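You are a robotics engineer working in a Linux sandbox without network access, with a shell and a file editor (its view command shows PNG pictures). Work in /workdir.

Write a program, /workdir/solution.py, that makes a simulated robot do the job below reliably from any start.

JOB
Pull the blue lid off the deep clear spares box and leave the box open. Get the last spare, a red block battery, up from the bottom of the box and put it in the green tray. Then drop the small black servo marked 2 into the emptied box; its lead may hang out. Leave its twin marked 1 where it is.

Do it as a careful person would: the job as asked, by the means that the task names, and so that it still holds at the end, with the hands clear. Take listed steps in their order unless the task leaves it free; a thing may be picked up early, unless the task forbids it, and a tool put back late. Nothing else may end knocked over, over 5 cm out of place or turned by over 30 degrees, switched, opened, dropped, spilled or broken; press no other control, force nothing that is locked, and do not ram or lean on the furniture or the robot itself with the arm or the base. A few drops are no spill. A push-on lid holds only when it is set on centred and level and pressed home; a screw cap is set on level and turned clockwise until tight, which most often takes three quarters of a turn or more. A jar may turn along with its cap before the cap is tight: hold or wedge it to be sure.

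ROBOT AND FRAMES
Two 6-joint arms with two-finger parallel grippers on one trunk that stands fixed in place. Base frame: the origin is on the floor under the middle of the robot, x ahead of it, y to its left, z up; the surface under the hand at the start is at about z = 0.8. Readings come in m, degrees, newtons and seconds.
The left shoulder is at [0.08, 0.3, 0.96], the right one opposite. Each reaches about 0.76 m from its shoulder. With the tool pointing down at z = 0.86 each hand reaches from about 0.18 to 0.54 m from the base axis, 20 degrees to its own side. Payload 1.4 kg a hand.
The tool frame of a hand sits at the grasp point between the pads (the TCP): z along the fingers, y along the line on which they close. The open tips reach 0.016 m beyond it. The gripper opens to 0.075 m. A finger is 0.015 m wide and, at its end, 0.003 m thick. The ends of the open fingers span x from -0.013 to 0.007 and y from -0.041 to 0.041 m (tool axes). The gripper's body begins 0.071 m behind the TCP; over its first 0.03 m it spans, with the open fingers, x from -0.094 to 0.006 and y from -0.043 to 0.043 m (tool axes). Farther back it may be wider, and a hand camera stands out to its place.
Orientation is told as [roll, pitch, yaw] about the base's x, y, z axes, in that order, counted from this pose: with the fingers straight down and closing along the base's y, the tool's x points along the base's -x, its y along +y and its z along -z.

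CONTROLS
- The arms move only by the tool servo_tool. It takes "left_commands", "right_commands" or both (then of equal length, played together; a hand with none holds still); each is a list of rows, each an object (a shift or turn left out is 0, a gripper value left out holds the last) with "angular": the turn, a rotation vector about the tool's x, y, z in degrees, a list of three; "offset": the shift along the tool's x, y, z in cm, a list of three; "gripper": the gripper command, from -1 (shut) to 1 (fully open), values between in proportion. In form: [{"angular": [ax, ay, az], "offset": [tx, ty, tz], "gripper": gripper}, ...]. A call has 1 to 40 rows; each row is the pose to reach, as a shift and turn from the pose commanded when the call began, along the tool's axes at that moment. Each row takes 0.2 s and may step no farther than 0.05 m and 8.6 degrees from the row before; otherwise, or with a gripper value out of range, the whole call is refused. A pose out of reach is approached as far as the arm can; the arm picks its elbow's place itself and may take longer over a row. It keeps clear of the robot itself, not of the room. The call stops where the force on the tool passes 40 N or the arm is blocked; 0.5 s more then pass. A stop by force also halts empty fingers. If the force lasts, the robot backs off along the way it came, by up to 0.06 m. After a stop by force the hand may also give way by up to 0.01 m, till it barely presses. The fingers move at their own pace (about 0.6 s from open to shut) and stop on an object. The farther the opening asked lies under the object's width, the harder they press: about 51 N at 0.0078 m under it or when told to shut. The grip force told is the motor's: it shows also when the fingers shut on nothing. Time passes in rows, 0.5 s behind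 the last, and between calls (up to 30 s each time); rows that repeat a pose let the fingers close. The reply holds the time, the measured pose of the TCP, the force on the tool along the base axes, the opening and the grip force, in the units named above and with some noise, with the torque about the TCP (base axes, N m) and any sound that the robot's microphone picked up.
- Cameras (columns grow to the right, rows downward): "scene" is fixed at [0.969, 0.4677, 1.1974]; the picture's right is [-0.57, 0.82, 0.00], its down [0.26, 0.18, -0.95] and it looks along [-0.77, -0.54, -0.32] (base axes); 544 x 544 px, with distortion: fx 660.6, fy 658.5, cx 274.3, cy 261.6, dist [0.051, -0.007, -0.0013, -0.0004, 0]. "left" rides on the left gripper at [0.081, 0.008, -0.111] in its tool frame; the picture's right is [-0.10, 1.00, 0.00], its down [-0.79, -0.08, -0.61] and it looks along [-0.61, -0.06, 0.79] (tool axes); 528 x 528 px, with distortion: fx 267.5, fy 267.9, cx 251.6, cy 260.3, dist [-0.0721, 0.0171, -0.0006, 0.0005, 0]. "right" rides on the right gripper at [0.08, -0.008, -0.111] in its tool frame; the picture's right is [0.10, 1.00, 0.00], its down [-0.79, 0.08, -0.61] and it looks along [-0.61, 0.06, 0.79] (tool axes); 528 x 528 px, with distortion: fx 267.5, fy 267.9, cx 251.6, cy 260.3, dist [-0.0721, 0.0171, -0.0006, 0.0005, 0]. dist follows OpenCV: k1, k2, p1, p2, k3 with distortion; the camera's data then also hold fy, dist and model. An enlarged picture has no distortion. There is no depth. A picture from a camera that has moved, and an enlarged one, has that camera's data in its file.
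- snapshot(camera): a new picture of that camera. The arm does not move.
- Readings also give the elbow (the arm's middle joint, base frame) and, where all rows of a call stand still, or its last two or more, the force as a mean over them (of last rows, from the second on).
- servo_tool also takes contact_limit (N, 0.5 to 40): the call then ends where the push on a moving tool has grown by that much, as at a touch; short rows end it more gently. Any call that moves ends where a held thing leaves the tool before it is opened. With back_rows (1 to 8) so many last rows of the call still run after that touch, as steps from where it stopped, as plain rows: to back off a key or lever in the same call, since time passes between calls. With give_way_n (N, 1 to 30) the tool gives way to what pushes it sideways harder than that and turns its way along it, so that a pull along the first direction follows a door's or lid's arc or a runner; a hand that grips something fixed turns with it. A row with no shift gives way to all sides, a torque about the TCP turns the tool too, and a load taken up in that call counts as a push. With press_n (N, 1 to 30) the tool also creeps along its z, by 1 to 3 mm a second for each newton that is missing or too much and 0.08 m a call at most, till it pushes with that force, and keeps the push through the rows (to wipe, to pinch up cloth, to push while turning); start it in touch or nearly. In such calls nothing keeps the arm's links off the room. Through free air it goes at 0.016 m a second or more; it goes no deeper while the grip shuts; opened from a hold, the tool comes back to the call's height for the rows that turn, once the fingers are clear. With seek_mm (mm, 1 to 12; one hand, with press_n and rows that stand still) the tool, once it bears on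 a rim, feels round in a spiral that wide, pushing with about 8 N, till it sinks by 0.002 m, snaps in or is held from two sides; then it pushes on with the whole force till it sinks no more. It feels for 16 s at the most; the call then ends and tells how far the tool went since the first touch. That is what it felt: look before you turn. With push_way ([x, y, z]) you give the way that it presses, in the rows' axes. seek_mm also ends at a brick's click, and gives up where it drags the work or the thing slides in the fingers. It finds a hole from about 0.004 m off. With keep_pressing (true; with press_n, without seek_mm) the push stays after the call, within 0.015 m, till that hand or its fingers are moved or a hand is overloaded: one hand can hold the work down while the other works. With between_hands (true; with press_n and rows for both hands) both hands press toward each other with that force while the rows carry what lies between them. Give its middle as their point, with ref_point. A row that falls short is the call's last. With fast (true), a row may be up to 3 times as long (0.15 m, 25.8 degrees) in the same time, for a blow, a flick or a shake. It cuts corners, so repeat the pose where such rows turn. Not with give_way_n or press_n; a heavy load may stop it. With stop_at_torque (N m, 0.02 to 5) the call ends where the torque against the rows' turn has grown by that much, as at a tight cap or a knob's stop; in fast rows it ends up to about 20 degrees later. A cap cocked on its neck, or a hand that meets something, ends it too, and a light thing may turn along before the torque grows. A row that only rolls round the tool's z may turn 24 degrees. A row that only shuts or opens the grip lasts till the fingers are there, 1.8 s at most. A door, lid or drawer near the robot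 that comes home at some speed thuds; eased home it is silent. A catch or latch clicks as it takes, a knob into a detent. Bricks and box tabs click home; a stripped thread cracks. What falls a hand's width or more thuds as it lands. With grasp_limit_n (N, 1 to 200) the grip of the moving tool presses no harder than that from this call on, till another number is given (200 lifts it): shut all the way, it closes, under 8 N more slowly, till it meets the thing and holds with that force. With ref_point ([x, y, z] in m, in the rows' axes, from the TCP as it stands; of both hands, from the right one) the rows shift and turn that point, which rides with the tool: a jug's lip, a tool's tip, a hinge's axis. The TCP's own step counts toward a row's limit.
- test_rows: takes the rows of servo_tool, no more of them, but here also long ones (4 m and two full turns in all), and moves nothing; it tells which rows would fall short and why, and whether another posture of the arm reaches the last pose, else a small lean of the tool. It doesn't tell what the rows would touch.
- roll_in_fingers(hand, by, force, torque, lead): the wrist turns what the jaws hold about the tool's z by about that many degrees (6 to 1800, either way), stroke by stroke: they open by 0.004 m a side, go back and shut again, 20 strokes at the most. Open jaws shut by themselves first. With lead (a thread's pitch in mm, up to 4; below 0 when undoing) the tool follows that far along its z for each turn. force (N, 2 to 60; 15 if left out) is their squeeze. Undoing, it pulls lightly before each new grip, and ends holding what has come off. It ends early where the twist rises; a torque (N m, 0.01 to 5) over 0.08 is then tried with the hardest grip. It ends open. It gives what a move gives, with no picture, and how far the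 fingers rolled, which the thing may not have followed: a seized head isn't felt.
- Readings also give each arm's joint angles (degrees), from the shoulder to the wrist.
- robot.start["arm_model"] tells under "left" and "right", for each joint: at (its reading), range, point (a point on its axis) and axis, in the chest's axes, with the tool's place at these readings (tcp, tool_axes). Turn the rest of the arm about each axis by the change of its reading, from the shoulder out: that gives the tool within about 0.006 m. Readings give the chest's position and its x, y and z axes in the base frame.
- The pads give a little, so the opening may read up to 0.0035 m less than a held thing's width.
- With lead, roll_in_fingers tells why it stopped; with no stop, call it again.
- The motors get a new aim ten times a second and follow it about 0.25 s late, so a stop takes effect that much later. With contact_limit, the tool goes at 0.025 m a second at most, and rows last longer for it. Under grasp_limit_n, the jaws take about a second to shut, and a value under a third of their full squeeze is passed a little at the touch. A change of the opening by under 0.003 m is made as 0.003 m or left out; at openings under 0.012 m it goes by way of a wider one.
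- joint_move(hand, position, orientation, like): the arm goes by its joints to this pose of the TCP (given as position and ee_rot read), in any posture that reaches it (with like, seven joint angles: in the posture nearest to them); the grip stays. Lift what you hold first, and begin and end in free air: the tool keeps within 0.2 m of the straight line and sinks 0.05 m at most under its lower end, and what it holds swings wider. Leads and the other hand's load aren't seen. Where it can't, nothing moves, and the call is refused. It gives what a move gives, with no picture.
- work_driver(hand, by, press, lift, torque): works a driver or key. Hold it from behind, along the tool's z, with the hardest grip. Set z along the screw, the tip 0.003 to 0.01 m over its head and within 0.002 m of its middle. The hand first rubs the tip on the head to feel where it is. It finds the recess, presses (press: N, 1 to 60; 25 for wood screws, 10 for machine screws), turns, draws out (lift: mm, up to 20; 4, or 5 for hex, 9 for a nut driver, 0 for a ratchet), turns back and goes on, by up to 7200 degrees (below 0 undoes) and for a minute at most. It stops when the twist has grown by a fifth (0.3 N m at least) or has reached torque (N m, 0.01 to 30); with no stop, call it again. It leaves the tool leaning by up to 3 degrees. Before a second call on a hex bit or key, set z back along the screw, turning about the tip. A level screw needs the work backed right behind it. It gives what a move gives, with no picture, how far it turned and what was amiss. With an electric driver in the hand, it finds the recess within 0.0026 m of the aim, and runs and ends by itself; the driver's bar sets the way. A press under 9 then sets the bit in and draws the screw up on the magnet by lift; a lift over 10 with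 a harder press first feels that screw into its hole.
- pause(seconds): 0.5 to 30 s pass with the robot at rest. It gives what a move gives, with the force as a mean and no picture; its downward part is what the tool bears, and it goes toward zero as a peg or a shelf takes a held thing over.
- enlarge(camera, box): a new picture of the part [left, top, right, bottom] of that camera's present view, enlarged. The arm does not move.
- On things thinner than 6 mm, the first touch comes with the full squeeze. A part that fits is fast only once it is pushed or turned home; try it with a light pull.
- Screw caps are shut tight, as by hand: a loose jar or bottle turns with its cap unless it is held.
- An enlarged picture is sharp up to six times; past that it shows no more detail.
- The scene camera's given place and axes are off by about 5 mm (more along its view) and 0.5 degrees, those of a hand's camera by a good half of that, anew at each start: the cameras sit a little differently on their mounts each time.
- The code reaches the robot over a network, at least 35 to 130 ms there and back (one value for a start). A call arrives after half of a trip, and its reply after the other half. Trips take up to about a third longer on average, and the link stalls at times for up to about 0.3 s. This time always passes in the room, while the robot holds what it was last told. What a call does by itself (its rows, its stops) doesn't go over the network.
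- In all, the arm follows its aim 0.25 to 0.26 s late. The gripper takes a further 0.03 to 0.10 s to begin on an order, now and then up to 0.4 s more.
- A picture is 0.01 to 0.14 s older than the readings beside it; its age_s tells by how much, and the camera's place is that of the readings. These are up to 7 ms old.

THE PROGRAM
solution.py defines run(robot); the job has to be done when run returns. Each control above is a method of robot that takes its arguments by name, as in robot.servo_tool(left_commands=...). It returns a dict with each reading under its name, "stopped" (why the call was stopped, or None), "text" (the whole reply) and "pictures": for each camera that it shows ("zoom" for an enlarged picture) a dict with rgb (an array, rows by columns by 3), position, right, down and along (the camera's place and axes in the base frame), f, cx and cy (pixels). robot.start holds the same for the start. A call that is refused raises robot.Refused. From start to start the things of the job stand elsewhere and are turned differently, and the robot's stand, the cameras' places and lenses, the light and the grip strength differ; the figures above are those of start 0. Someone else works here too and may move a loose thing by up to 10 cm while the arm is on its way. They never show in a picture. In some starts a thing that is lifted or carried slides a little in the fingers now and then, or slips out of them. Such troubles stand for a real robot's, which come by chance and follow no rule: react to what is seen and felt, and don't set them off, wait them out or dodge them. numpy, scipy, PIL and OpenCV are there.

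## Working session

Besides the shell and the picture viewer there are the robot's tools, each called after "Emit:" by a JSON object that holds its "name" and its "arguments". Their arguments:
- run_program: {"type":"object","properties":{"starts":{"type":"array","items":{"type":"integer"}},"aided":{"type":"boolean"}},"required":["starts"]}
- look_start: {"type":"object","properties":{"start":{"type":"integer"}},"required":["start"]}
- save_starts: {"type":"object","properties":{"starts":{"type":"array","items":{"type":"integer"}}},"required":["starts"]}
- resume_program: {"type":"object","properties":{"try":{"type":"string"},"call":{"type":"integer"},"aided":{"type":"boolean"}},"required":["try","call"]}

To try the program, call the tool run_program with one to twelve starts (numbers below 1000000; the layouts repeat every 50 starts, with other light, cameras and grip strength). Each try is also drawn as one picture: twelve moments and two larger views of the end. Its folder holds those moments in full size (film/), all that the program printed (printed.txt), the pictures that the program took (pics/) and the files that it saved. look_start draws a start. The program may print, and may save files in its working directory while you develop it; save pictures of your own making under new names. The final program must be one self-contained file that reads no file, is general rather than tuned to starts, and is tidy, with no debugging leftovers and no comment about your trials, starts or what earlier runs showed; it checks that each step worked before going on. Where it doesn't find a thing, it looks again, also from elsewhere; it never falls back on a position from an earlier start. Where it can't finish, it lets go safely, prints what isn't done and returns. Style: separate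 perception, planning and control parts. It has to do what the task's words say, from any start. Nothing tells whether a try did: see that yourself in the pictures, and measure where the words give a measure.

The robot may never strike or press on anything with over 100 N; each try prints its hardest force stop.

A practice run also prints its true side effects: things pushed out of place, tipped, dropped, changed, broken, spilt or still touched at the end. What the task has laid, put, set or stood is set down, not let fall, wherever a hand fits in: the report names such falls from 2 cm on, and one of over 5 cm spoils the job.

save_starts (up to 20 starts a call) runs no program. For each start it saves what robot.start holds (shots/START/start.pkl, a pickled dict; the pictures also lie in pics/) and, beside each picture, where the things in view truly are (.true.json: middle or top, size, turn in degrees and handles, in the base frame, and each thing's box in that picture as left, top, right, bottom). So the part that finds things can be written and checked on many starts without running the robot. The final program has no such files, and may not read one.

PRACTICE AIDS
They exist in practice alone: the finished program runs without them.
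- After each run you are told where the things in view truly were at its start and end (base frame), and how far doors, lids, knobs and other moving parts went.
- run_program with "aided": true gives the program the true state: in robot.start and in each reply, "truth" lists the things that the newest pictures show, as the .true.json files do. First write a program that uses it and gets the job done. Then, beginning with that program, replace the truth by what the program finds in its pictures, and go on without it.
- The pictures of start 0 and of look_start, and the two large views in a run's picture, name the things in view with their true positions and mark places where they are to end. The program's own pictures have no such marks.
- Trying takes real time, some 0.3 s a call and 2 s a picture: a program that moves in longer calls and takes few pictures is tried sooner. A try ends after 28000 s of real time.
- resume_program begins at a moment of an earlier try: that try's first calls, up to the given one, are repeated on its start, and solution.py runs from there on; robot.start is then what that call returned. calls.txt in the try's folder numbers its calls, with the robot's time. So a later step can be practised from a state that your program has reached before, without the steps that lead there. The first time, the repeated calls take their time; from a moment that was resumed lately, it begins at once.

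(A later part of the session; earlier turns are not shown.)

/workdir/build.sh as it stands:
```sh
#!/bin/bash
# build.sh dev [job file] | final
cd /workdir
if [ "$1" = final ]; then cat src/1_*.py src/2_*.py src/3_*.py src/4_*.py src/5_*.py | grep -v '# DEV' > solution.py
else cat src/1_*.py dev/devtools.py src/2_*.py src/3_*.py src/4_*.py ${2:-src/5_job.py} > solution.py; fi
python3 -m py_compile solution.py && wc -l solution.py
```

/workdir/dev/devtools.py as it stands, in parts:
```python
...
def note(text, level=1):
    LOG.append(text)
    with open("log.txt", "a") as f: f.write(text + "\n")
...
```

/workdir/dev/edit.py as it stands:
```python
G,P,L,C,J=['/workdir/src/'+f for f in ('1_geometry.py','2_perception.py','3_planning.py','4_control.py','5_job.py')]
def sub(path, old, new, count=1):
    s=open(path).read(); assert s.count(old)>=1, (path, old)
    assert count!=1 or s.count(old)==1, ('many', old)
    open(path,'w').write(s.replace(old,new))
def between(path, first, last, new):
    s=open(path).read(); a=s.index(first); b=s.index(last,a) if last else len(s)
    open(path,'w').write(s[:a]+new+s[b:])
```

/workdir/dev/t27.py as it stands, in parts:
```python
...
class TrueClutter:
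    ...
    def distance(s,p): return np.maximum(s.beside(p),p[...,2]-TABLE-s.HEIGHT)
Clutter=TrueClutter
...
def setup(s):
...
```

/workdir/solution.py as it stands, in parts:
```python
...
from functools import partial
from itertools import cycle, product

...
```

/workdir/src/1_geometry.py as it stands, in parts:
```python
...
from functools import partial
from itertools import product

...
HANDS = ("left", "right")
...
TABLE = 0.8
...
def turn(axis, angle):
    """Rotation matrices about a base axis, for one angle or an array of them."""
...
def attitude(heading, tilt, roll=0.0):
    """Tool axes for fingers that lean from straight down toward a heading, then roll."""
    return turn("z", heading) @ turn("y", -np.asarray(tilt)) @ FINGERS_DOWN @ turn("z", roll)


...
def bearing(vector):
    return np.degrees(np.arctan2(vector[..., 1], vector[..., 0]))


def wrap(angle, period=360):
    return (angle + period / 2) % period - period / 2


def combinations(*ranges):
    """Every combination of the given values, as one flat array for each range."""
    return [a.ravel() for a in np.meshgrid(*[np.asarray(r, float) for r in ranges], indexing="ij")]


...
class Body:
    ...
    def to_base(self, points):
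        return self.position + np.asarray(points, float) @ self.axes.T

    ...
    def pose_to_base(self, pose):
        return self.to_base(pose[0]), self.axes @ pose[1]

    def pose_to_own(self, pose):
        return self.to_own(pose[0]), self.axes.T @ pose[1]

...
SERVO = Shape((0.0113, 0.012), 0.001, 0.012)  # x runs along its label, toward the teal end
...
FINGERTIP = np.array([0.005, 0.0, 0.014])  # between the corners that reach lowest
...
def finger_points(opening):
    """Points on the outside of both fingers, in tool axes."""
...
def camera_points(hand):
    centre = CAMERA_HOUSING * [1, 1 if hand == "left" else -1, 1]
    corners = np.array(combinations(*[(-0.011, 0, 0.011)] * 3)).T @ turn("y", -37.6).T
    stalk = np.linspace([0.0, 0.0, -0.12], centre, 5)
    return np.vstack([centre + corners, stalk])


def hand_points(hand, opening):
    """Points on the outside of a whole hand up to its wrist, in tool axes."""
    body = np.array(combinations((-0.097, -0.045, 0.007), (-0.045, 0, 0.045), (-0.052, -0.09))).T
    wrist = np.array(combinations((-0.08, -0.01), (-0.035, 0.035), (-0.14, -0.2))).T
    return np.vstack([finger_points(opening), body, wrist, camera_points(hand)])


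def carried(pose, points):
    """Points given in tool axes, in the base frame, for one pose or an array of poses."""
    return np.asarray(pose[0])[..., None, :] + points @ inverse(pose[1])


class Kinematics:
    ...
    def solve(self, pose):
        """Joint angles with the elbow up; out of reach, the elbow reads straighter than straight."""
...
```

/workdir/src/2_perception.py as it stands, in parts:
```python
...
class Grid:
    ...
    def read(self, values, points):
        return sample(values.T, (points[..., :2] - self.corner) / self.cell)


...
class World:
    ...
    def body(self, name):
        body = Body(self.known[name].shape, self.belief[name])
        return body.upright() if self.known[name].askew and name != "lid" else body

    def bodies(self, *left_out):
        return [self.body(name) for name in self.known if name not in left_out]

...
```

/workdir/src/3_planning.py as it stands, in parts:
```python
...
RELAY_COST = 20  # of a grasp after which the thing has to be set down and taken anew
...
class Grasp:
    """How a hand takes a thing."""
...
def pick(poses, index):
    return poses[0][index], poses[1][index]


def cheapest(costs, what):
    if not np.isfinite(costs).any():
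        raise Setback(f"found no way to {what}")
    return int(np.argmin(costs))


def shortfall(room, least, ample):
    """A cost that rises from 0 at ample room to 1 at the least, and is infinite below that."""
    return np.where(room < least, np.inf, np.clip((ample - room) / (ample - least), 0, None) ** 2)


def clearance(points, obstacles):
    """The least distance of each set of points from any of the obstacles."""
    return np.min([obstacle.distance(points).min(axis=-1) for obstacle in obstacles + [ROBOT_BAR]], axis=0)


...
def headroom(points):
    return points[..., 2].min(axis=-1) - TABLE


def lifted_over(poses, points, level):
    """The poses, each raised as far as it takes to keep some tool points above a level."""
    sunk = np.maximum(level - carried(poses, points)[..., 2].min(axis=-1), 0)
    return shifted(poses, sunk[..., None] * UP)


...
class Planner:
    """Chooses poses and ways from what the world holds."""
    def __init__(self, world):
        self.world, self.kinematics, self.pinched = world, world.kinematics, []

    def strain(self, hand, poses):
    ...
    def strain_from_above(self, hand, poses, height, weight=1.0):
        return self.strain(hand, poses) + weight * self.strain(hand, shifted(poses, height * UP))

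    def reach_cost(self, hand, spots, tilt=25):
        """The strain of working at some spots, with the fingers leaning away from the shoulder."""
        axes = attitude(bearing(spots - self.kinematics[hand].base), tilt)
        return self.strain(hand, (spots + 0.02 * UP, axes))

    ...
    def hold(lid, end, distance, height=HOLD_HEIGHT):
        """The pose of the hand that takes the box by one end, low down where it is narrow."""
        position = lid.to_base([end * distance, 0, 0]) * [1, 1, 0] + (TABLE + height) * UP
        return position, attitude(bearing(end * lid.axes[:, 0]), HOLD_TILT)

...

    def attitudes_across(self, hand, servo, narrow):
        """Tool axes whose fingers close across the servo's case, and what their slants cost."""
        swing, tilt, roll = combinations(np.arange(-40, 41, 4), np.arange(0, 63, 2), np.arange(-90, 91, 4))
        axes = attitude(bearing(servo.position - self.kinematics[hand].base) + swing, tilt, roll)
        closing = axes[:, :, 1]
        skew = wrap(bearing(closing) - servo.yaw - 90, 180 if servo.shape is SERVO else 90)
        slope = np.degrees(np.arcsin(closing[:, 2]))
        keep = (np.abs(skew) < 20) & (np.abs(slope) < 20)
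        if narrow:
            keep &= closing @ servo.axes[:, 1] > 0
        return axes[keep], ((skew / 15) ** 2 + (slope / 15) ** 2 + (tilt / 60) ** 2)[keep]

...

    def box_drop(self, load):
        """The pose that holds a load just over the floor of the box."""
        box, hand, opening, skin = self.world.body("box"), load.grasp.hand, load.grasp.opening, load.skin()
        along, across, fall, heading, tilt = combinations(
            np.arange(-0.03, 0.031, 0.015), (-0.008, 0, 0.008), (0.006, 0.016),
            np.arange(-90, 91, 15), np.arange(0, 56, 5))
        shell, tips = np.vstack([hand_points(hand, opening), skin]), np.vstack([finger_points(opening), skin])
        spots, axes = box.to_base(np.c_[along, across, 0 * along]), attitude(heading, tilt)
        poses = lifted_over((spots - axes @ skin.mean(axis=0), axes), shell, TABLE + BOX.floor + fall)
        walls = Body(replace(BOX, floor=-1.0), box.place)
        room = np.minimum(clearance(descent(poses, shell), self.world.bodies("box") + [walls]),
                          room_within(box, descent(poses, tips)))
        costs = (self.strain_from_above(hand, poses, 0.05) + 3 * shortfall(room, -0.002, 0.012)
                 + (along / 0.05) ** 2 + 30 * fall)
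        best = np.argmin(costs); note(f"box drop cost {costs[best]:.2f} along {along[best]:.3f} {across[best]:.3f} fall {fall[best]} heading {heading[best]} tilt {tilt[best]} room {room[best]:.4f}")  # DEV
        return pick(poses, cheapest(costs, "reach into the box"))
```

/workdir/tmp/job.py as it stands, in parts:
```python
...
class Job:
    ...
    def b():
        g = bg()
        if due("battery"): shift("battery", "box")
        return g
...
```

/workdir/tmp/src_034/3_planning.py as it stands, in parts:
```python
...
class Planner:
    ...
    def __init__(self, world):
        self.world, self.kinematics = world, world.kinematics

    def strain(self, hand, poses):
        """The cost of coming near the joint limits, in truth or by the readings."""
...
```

```bash
cd /workdir && python3 - <<'EOF'
exec(open('dev/edit.py').read())
sub(G,'from itertools import product','from itertools import cycle, product')
sub(L,'''        self.world, self.kinematics, self.pinched = world, world.kinematics, []
''','''        self.world, self.kinematics = world, world.kinematics
        self.pinched, self.cautions = [], cycle((1.5, 4, 9))
''')
between(L,'    def attitudes_across(self','    def box_drop(self','''    def poses_across(self, hand, servo, spot, opening):
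        """Poses whose fingers close across the servo's case at a spot, and what they cost in hold.

        At full stretch the camera comes down to the table, which keeps the fingertips up.
        """
        swing, tilt, roll = combinations(np.arange(-40, 41, 4), np.arange(0, 63, 1), np.arange(-90, 91, 4))
        axes = attitude(bearing(servo.position - self.kinematics[hand].base) + swing, tilt, roll)
        skew = wrap(bearing(axes[:, :, 1]) - servo.yaw - 90, 180 if servo.shape is SERVO else 90)
        keep = (np.abs(skew) < 20) & (np.abs(axes[:, 2, 1]) < 0.3)
        axes, top = axes[keep], servo.position[2] + servo.shape.height
        poses = servo.to_base([spot, 0, 0]) - axes @ FINGERTIP, axes
        poses = lifted_over(poses, finger_points(opening), max(servo.position[2] + 0.001, top - 0.014))
        poses = lifted_over(poses, camera_points(hand), TABLE - 0.001)
        bite = top - carried(poses, FINGERTIP + np.outer((-1, 1), [0, 0.014, 0]))[..., 2].max(axis=1)
        return poses, ((skew / 15) ** 2 + (tilt / 60) ** 2)[keep] + 2 * shortfall(bite, -0.001, 0.009)

    def servo_grasp(self):
        """The grasp across the servo's case; it is narrow where the fingers can keep beside the shaft.

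        Further tries go to greater lengths to keep the hand off other things.
        """
        servo, obstacles, clutter = self.world.body("servo"), self.world.bodies("servo"), Clutter(self.world)
        caution, grasps, costs = next(self.cautions), [], []
        for hand, narrow in product(HANDS, (True, False) if servo.shape is SERVO else (False,)):
            spot, opening = (-0.004, 0.038) if narrow else (0, 0.048)
            poses, cost = self.poses_across(hand, servo, spot, opening)
            if narrow:
                cost[poses[1][:, :, 1] @ servo.axes[:, 1] < 0] = np.inf
            cost += self.strain_from_above(hand, poses, 0.03, 0.5)
            poses, cost, tips = pick(poses, np.isfinite(cost)), cost[np.isfinite(cost)], finger_points(opening)
            if not len(cost):
                continue
            rest = carried(poses, hand_points(hand, opening)[len(tips):])
            cost += (caution * shortfall(clearance(rest, obstacles + [clutter]), -0.003, 0.015)
                     + 0.3 * shortfall(headroom(rest), -0.002, 0.01)
                     + shortfall(clearance(carried(poses, tips), obstacles), -0.004, 0.008))
            to_box = self.reach_cost(hand, self.world.body("box").position, 50)
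            pose = servo.pose_to_own(pick(poses, np.argmin(cost)))
            grasps.append(Grasp(hand, pose, opening, (0.008, 0.035)))
            costs.append(cost.min() + 100 * opening + RELAY_COST * np.isinf(to_box))
            note(f"servo grasp {hand} {opening} cost {costs[-1]:.2f} q {self.kinematics[hand].solve(pick(poses, np.argmin(cost))).round(0)}")  # DEV
        return grasps[cheapest(costs, "take the servo")]

''')
EOF
cat > dev/t30.py <<'EOF'
code=open('/workdir/dev/t27.py').read().split("if __name__")[0]; exec(code)
for s,d in ((4,0),(16,0),(2,0),(2,0.008),(2,0.014),(2,0.02),(8,0),(19,0),(14,0),(11,0),(28,0),(0,0)):
    S,T,W=setup(s); P=Planner(W); W.belief.mean[W.belief.index['servo'][:2]]+=d*np.array([0.95,0.4]); servo=W.body('servo'); print(s,d)
    for k in range(3):
        t0=time.process_time()
        try: g=P.servo_grasp()
        except Setback as e: print('  ',e); break
        pose=servo.pose_to_base(g.pose); cam=carried(pose,camera_points(g.hand)); closing=pose[1][:,1]
        tips=carried(pose,np.array([[0.007,-0.014,0.016],[0.007,0.014,0.016]]))[:,2]-TABLE
        print('  ',g.hand,g.opening,'tilt %.0f'%np.degrees(np.arccos(-pose[1][2,2])),W.kinematics[g.hand].solve(pose).round(0),'low %.4f'%(cam[:,2].min()-TABLE),'true %.3f'%min(b.distance(cam).min() for b in W.true_bodies+[W.body('tray')]),f'skew {wrap(bearing(closing)-servo.yaw-90,180):.0f} slope {np.degrees(np.arcsin(closing[2])):.0f} tips {tips.round(4)} {time.process_time()-t0:.1f}s')
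EOF
python3 dev/t30.py
```

```text
4 0
   left 0.038 tilt 54 [25. 70. 47.  9. 86. -5.] low 0.0067 true 0.005 skew 8 slope 2 tips [0.0012 0.002 ] 0.2s
   left 0.038 tilt 54 [25. 70. 47.  9. 86. -5.] low 0.0067 true 0.005 skew 8 slope 2 tips [0.0012 0.002 ] 0.2s
   left 0.038 tilt 56 [ 21.  73.  42.  13.  67. -23.] low 0.0022 true 0.011 skew -14 slope 5 tips [0.0017 0.0041] 0.2s
16 0
   left 0.038 tilt 54 [23. 71. 44. 12. 78. -7.] low 0.0062 true -0.000 skew 2 slope -2 tips [0.002  0.0012] 0.2s
   left 0.038 tilt 56 [ 21.  73.  42.  13.  67. -23.] low 0.0022 true 0.011 skew -14 slope 5 tips [0.0017 0.0041] 0.2s
   left 0.038 tilt 56 [ 21.  73.  42.  13.  67. -23.] low 0.0022 true 0.011 skew -14 slope 5 tips [0.0017 0.0041] 0.2s
2 0
   left 0.038 tilt 57 [20. 79. 31. 13. 86. -8.] low -0.0007 true 0.011 skew 11 slope 5 tips [0.0017 0.0041] 0.1s
   left 0.038 tilt 57 [20. 79. 30. 14. 86. -5.] low -0.0010 true 0.014 skew 13 slope 2 tips [0.0024 0.0032] 0.1s
   left 0.038 tilt 57 [20. 79. 30. 14. 86. -5.] low -0.0010 true 0.014 skew 13 slope 2 tips [0.0024 0.0032] 0.1s
2 0.008
   left 0.038 tilt 59 [19. 79. 30. 12. 86. -4.] low -0.0010 true 0.007 skew 14 slope 2 tips [0.0083 0.0091] 0.1s
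   left 0.038 tilt 59 [20. 79. 31. 11. 90. -2.] low -0.0010 true 0.013 skew 18 slope 2 tips [0.0083 0.0091] 0.1s
   left 0.038 tilt 59 [20. 79. 31. 11. 90. -2.] low -0.0010 true 0.013 skew 18 slope 2 tips [0.0083 0.0091] 0.1s
2 0.014
   found no way to take the servo
2 0.02
   found no way to take the servo
8 0
   left 0.038 tilt 56 [ 14.  74.  41.  10.  78. -10.] low 0.0008 true 0.007 skew 9 slope 2 tips [0.0012 0.002 ] 0.2s
   left 0.038 tilt 55 [15. 74. 40. 12. 82. -8.] low 0.0037 true 0.014 skew 13 slope 2 tips [0.0012 0.002 ] 0.2s
   left 0.038 tilt 55 [15. 74. 40. 12. 82. -8.] low 0.0037 true 0.014 skew 13 slope 2 tips [0.0012 0.002 ] 0.2s
19 0
   left 0.038 tilt 56 [ 14.  73.  42.  10.  78. -14.] low 0.0022 true 0.003 skew 7 slope 5 tips [0.0017 0.0041] 0.1s
   left 0.038 tilt 56 [ 14.  73.  42.  10.  78. -14.] low 0.0022 true 0.003 skew 7 slope 5 tips [0.0017 0.0041] 0.1s
   left 0.038 tilt 58 [ 12.  76.  36.  14.  62. -33.] low 0.0005 true 0.010 skew -13 slope 12 tips [0.0026 0.0083] 0.2s
14 0
   left 0.038 tilt 47 [ 20.  71.  39.  23.  80. -12.] low 0.0251 true 0.012 skew 4 slope 1 tips [0.0012 0.0019] 0.3s
   left 0.038 tilt 47 [ 21.  70.  41.  22.  83. -12.] low 0.0264 true 0.014 skew 5 slope 4 tips [0.0016 0.0037] 0.3s
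   left 0.038 tilt 46 [ 21.  72.  38.  25.  84. -12.] low 0.0289 true 0.017 skew 5 slope 4 tips [0.0016 0.0037] 0.3s
11 0
   left 0.038 tilt 46 [ 15.  68.  46.  23.  73. -19.] low 0.0277 true 0.013 skew -0 slope 1 tips [0.0012 0.0019] 0.3s
   left 0.038 tilt 45 [ 15.  69.  43.  26.  74. -19.] low 0.0302 true 0.015 skew -0 slope 1 tips [0.0012 0.0019] 0.3s
   left 0.038 tilt 45 [ 15.  69.  43.  26.  74. -19.] low 0.0302 true 0.015 skew -0 slope 1 tips [0.0012 0.0019] 0.3s
28 0
   left 0.038 tilt 43 [27. 66. 48. 23. 84. -9.] low 0.0352 true 0.021 skew 2 slope 1 tips [0.0012 0.0019] 0.4s
   left 0.038 tilt 43 [27. 66. 48. 23. 84. -9.] low 0.0352 true 0.021 skew 2 slope 1 tips [0.0012 0.0019] 0.4s
   left 0.038 tilt 43 [27. 66. 48. 23. 84. -9.] low 0.0352 true 0.021 skew 2 slope 1 tips [0.0012 0.0019] 0.3s
0 0
   left 0.038 tilt 39 [ 22.  63.  51.  28.  82. -13.] low 0.0451 true 0.031 skew 2 slope 1 tips [0.0012 0.0018] 0.4s
   left 0.038 tilt 39 [ 22.  63.  51.  28.  82. -13.] low 0.0451 true 0.031 skew 2 slope 1 tips [0.0012 0.0018] 0.4s
   left 0.038 tilt 39 [ 22.  63.  51.  28.  82. -13.] low 0.0451 true 0.031 skew 2 slope 1 tips [0.0012 0.0018] 0.4s
```

```bash
cd /workdir && python3 - <<'EOF'
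exec(open('dev/edit.py').read())
between(L,'    def poses_across(self','    def box_drop(self','''    def poses_across(self, hand, servo, spot, opening):
        """Poses whose fingers close across the servo's case at a spot, and what their flaws cost.

        At full stretch the camera comes down to the table, and the fingertips stay high or fall short.
        """
        swing, tilt, roll, short = combinations(np.arange(-40, 41, 4), np.arange(0, 63), np.arange(-90, 91, 4),
                                                (0, 0.006))
        heading = bearing(servo.position - self.kinematics[hand].base) + swing
        axes, top = attitude(heading, tilt, roll), servo.position[2] + servo.shape.height
        skew = wrap(bearing(axes[:, :, 1]) - servo.yaw - 90, 180 if servo.shape is SERVO else 90)
        tips = servo.to_base([spot, 0, 0]) - short[:, None] * turn("z", heading)[:, :, 0]
        keep = (np.abs(skew) < 20) & (np.abs(axes[:, 2, 1]) < 0.3)
        poses = pick((tips - axes @ FINGERTIP, axes), keep)
        poses = lifted_over(poses, finger_points(opening), max(servo.position[2] + 0.001, top - 0.014))
        poses = lifted_over(poses, camera_points(hand), TABLE - 0.001)
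        bite = top - carried(poses, FINGERTIP + np.outer((-1, 1), [0, 0.014, 0]))[..., 2].max(axis=1)
        flaws = (skew / 15) ** 2 + (tilt / 60) ** 2 + 250 * short
        return poses, flaws[keep] + 2 * shortfall(bite, -0.001, 0.009)

    def servo_grasp(self):
        """The grasp across the servo's case; it is narrow where the fingers can keep beside the shaft.

        Further tries go to greater lengths to keep the hand off other things.
        """
        servo, obstacles, clutter = self.world.body("servo"), self.world.bodies("servo"), Clutter(self.world)
        caution, grasps, costs = next(self.cautions), [], []
        for hand, narrow in product(HANDS, (True, False) if servo.shape is SERVO else (False,)):
            spot, opening = (-0.004, 0.038) if narrow else (0, 0.048)
            (poses, cost), tips = self.poses_across(hand, servo, spot, opening), finger_points(opening)
            cost += self.strain_from_above(hand, poses, 0.03, 0.5)
            keep = np.isfinite(cost) & ((poses[1][:, :, 1] @ servo.axes[:, 1] > 0) | (not narrow))
            if not keep.any():
                continue
            poses, cost = pick(poses, keep), cost[keep]
            rest = carried(poses, hand_points(hand, opening)[len(tips):])
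            cost += (caution * shortfall(clearance(rest, obstacles + [clutter]), -0.003, 0.015)
                     + 0.3 * shortfall(headroom(rest), -0.002, 0.01)
                     + shortfall(clearance(carried(poses, tips), obstacles), -0.004, 0.008))
            to_box = self.reach_cost(hand, self.world.body("box").position, 50)
            pose = servo.pose_to_own(pick(poses, np.argmin(cost)))
            grasps.append(Grasp(hand, pose, opening, (0.008, 0.035)))
            costs.append(cost.min() + 100 * opening + RELAY_COST * np.isinf(to_box))
            note(f"servo grasp {hand} {opening} cost {costs[-1]:.2f} q {self.kinematics[hand].solve(pick(poses, np.argmin(cost))).round(0)} tip {(pose[0] + pose[1] @ FINGERTIP).round(4)} closing {pose[1][:, 1].round(2)}")  # DEV
        return grasps[cheapest(costs, "take the servo")]

''')
EOF
sed -i 's/tips {tips.round(4)}/tips {tips.round(4)} x {(g.pose[0]+g.pose[1]@FINGERTIP)[0]:.4f}/; s/for s,d in .*/for s,d in ((4,0),(2,0),(2,0.005),(2,0.01),(2,0.015),(2,0.02),(19,0),(0,0)):/' dev/t30.py; python3 dev/t30.py; awk 'length>110' src/3_planning.py | grep -v DEV
```

```text
4 0
   left 0.038 tilt 54 [25. 70. 47.  9. 86. -5.] low 0.0067 true 0.005 skew 8 slope 2 tips [0.0012 0.002 ] x -0.0040 0.6s
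   left 0.038 tilt 54 [25. 70. 47.  9. 86. -5.] low 0.0067 true 0.005 skew 8 slope 2 tips [0.0012 0.002 ] x -0.0040 0.5s
   left 0.038 tilt 56 [ 21.  73.  42.  13.  67. -23.] low 0.0022 true 0.011 skew -14 slope 5 tips [0.0017 0.0041] x -0.0040 0.5s
2 0
   left 0.038 tilt 57 [20. 79. 31. 13. 86. -8.] low -0.0007 true 0.011 skew 11 slope 5 tips [0.0017 0.0041] x -0.0040 0.4s
   left 0.038 tilt 57 [20. 79. 30. 14. 86. -5.] low -0.0010 true 0.014 skew 13 slope 2 tips [0.0024 0.0032] x -0.0040 0.4s
   left 0.038 tilt 57 [20. 79. 30. 14. 86. -5.] low -0.0010 true 0.014 skew 13 slope 2 tips [0.0024 0.0032] x -0.0040 0.4s
2 0.005
   left 0.038 tilt 58 [19. 80. 29. 13. 86. -5.] low -0.0010 true 0.010 skew 14 slope 2 tips [0.0054 0.0062] x -0.0040 0.3s
   left 0.038 tilt 58 [19. 80. 29. 13. 86. -5.] low -0.0010 true 0.010 skew 14 slope 2 tips [0.0054 0.0062] x -0.0040 0.3s
   left 0.038 tilt 58 [21. 80. 30. 13. 90. -6.] low -0.0010 true 0.013 skew 16 slope 5 tips [0.0043 0.0068] x -0.0040 0.3s
2 0.01
   left 0.038 tilt 57 [19. 80. 28. 15. 86. -8.] low -0.0007 true 0.007 skew 12 slope 5 tips [0.0017 0.0041] x -0.0098 0.4s
   left 0.038 tilt 57 [20. 80. 28. 15. 90. -6.] low -0.0007 true 0.014 skew 16 slope 5 tips [0.0017 0.0041] x -0.0097 0.4s
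   left 0.038 tilt 57 [20. 80. 28. 15. 90. -6.] low -0.0007 true 0.014 skew 16 slope 5 tips [0.0017 0.0041] x -0.0097 0.4s
2 0.015
   left 0.038 tilt 59 [19. 79. 31. 11. 86. -5.] low -0.0010 true 0.006 skew 14 slope 2 tips [0.0083 0.0091] x -0.0098 0.4s
   left 0.038 tilt 59 [20. 78. 32. 11. 90. -2.] low -0.0010 true 0.012 skew 18 slope 2 tips [0.0083 0.0091] x -0.0097 0.4s
   left 0.038 tilt 59 [20. 78. 32. 11. 90. -2.] low -0.0010 true 0.012 skew 18 slope 2 tips [0.0083 0.0091] x -0.0097 0.4s
2 0.02
   found no way to take the servo
19 0
   left 0.038 tilt 56 [ 14.  73.  42.  10.  78. -14.] low 0.0022 true 0.003 skew 7 slope 5 tips [0.0017 0.0041] x -0.0040 0.4s
   left 0.038 tilt 56 [ 14.  73.  42.  10.  78. -14.] low 0.0022 true 0.003 skew 7 slope 5 tips [0.0017 0.0041] x -0.0040 0.4s
   left 0.038 tilt 58 [ 12.  76.  36.  14.  62. -33.] low 0.0005 true 0.010 skew -13 slope 12 tips [0.0026 0.0083] x -0.0040 0.4s
0 0
   left 0.038 tilt 39 [ 22.  63.  51.  28.  82. -13.] low 0.0451 true 0.031 skew 2 slope 1 tips [0.0012 0.0018] x -0.0040 1.0s
   left 0.038 tilt 39 [ 22.  63.  51.  28.  82. -13.] low 0.0451 true 0.031 skew 2 slope 1 tips [0.0012 0.0018] x -0.0040 1.0s
   left 0.038 tilt 39 [ 22.  63.  51.  28.  82. -13.] low 0.0451 true 0.031 skew 2 slope 1 tips [0.0012 0.0018] x -0.0040 1.0s
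        swing, tilt, roll, short = combinations(np.arange(-40, 41, 4), np.arange(0, 63), np.arange(-90, 91, 4),
```

```bash
cd /workdir && python3 - <<'EOF'
exec(open('dev/edit.py').read())
sub(L,'''        swing, tilt, roll, short = combinations(np.arange(-40, 41, 4), np.arange(0, 63), np.arange(-90, 91, 4),
                                                (0, 0.006))
''','''        swing, tilt, roll, short = combinations(range(-40, 41, 4), range(63), range(-90, 91, 4), (0, 0.006))
''')
sub(L,'cycle((1.5, 4, 9))','cycle((2, 5, 10))')
EOF
python3 dev/t30.py | head -4; ./build.sh dev
```

```text
4 0
   left 0.038 tilt 54 [25. 70. 47.  9. 86. -5.] low 0.0067 true 0.005 skew 8 slope 2 tips [0.0012 0.002 ] x -0.0040 0.6s
   left 0.038 tilt 56 [ 21.  73.  42.  13.  67. -23.] low 0.0022 true 0.011 skew -14 slope 5 tips [0.0017 0.0041] x -0.0040 0.5s
   left 0.038 tilt 56 [ 21.  73.  42.  13.  67. -23.] low 0.0022 true 0.011 skew -14 slope 5 tips [0.0017 0.0041] x -0.0040 0.5s
2046 solution.py
```

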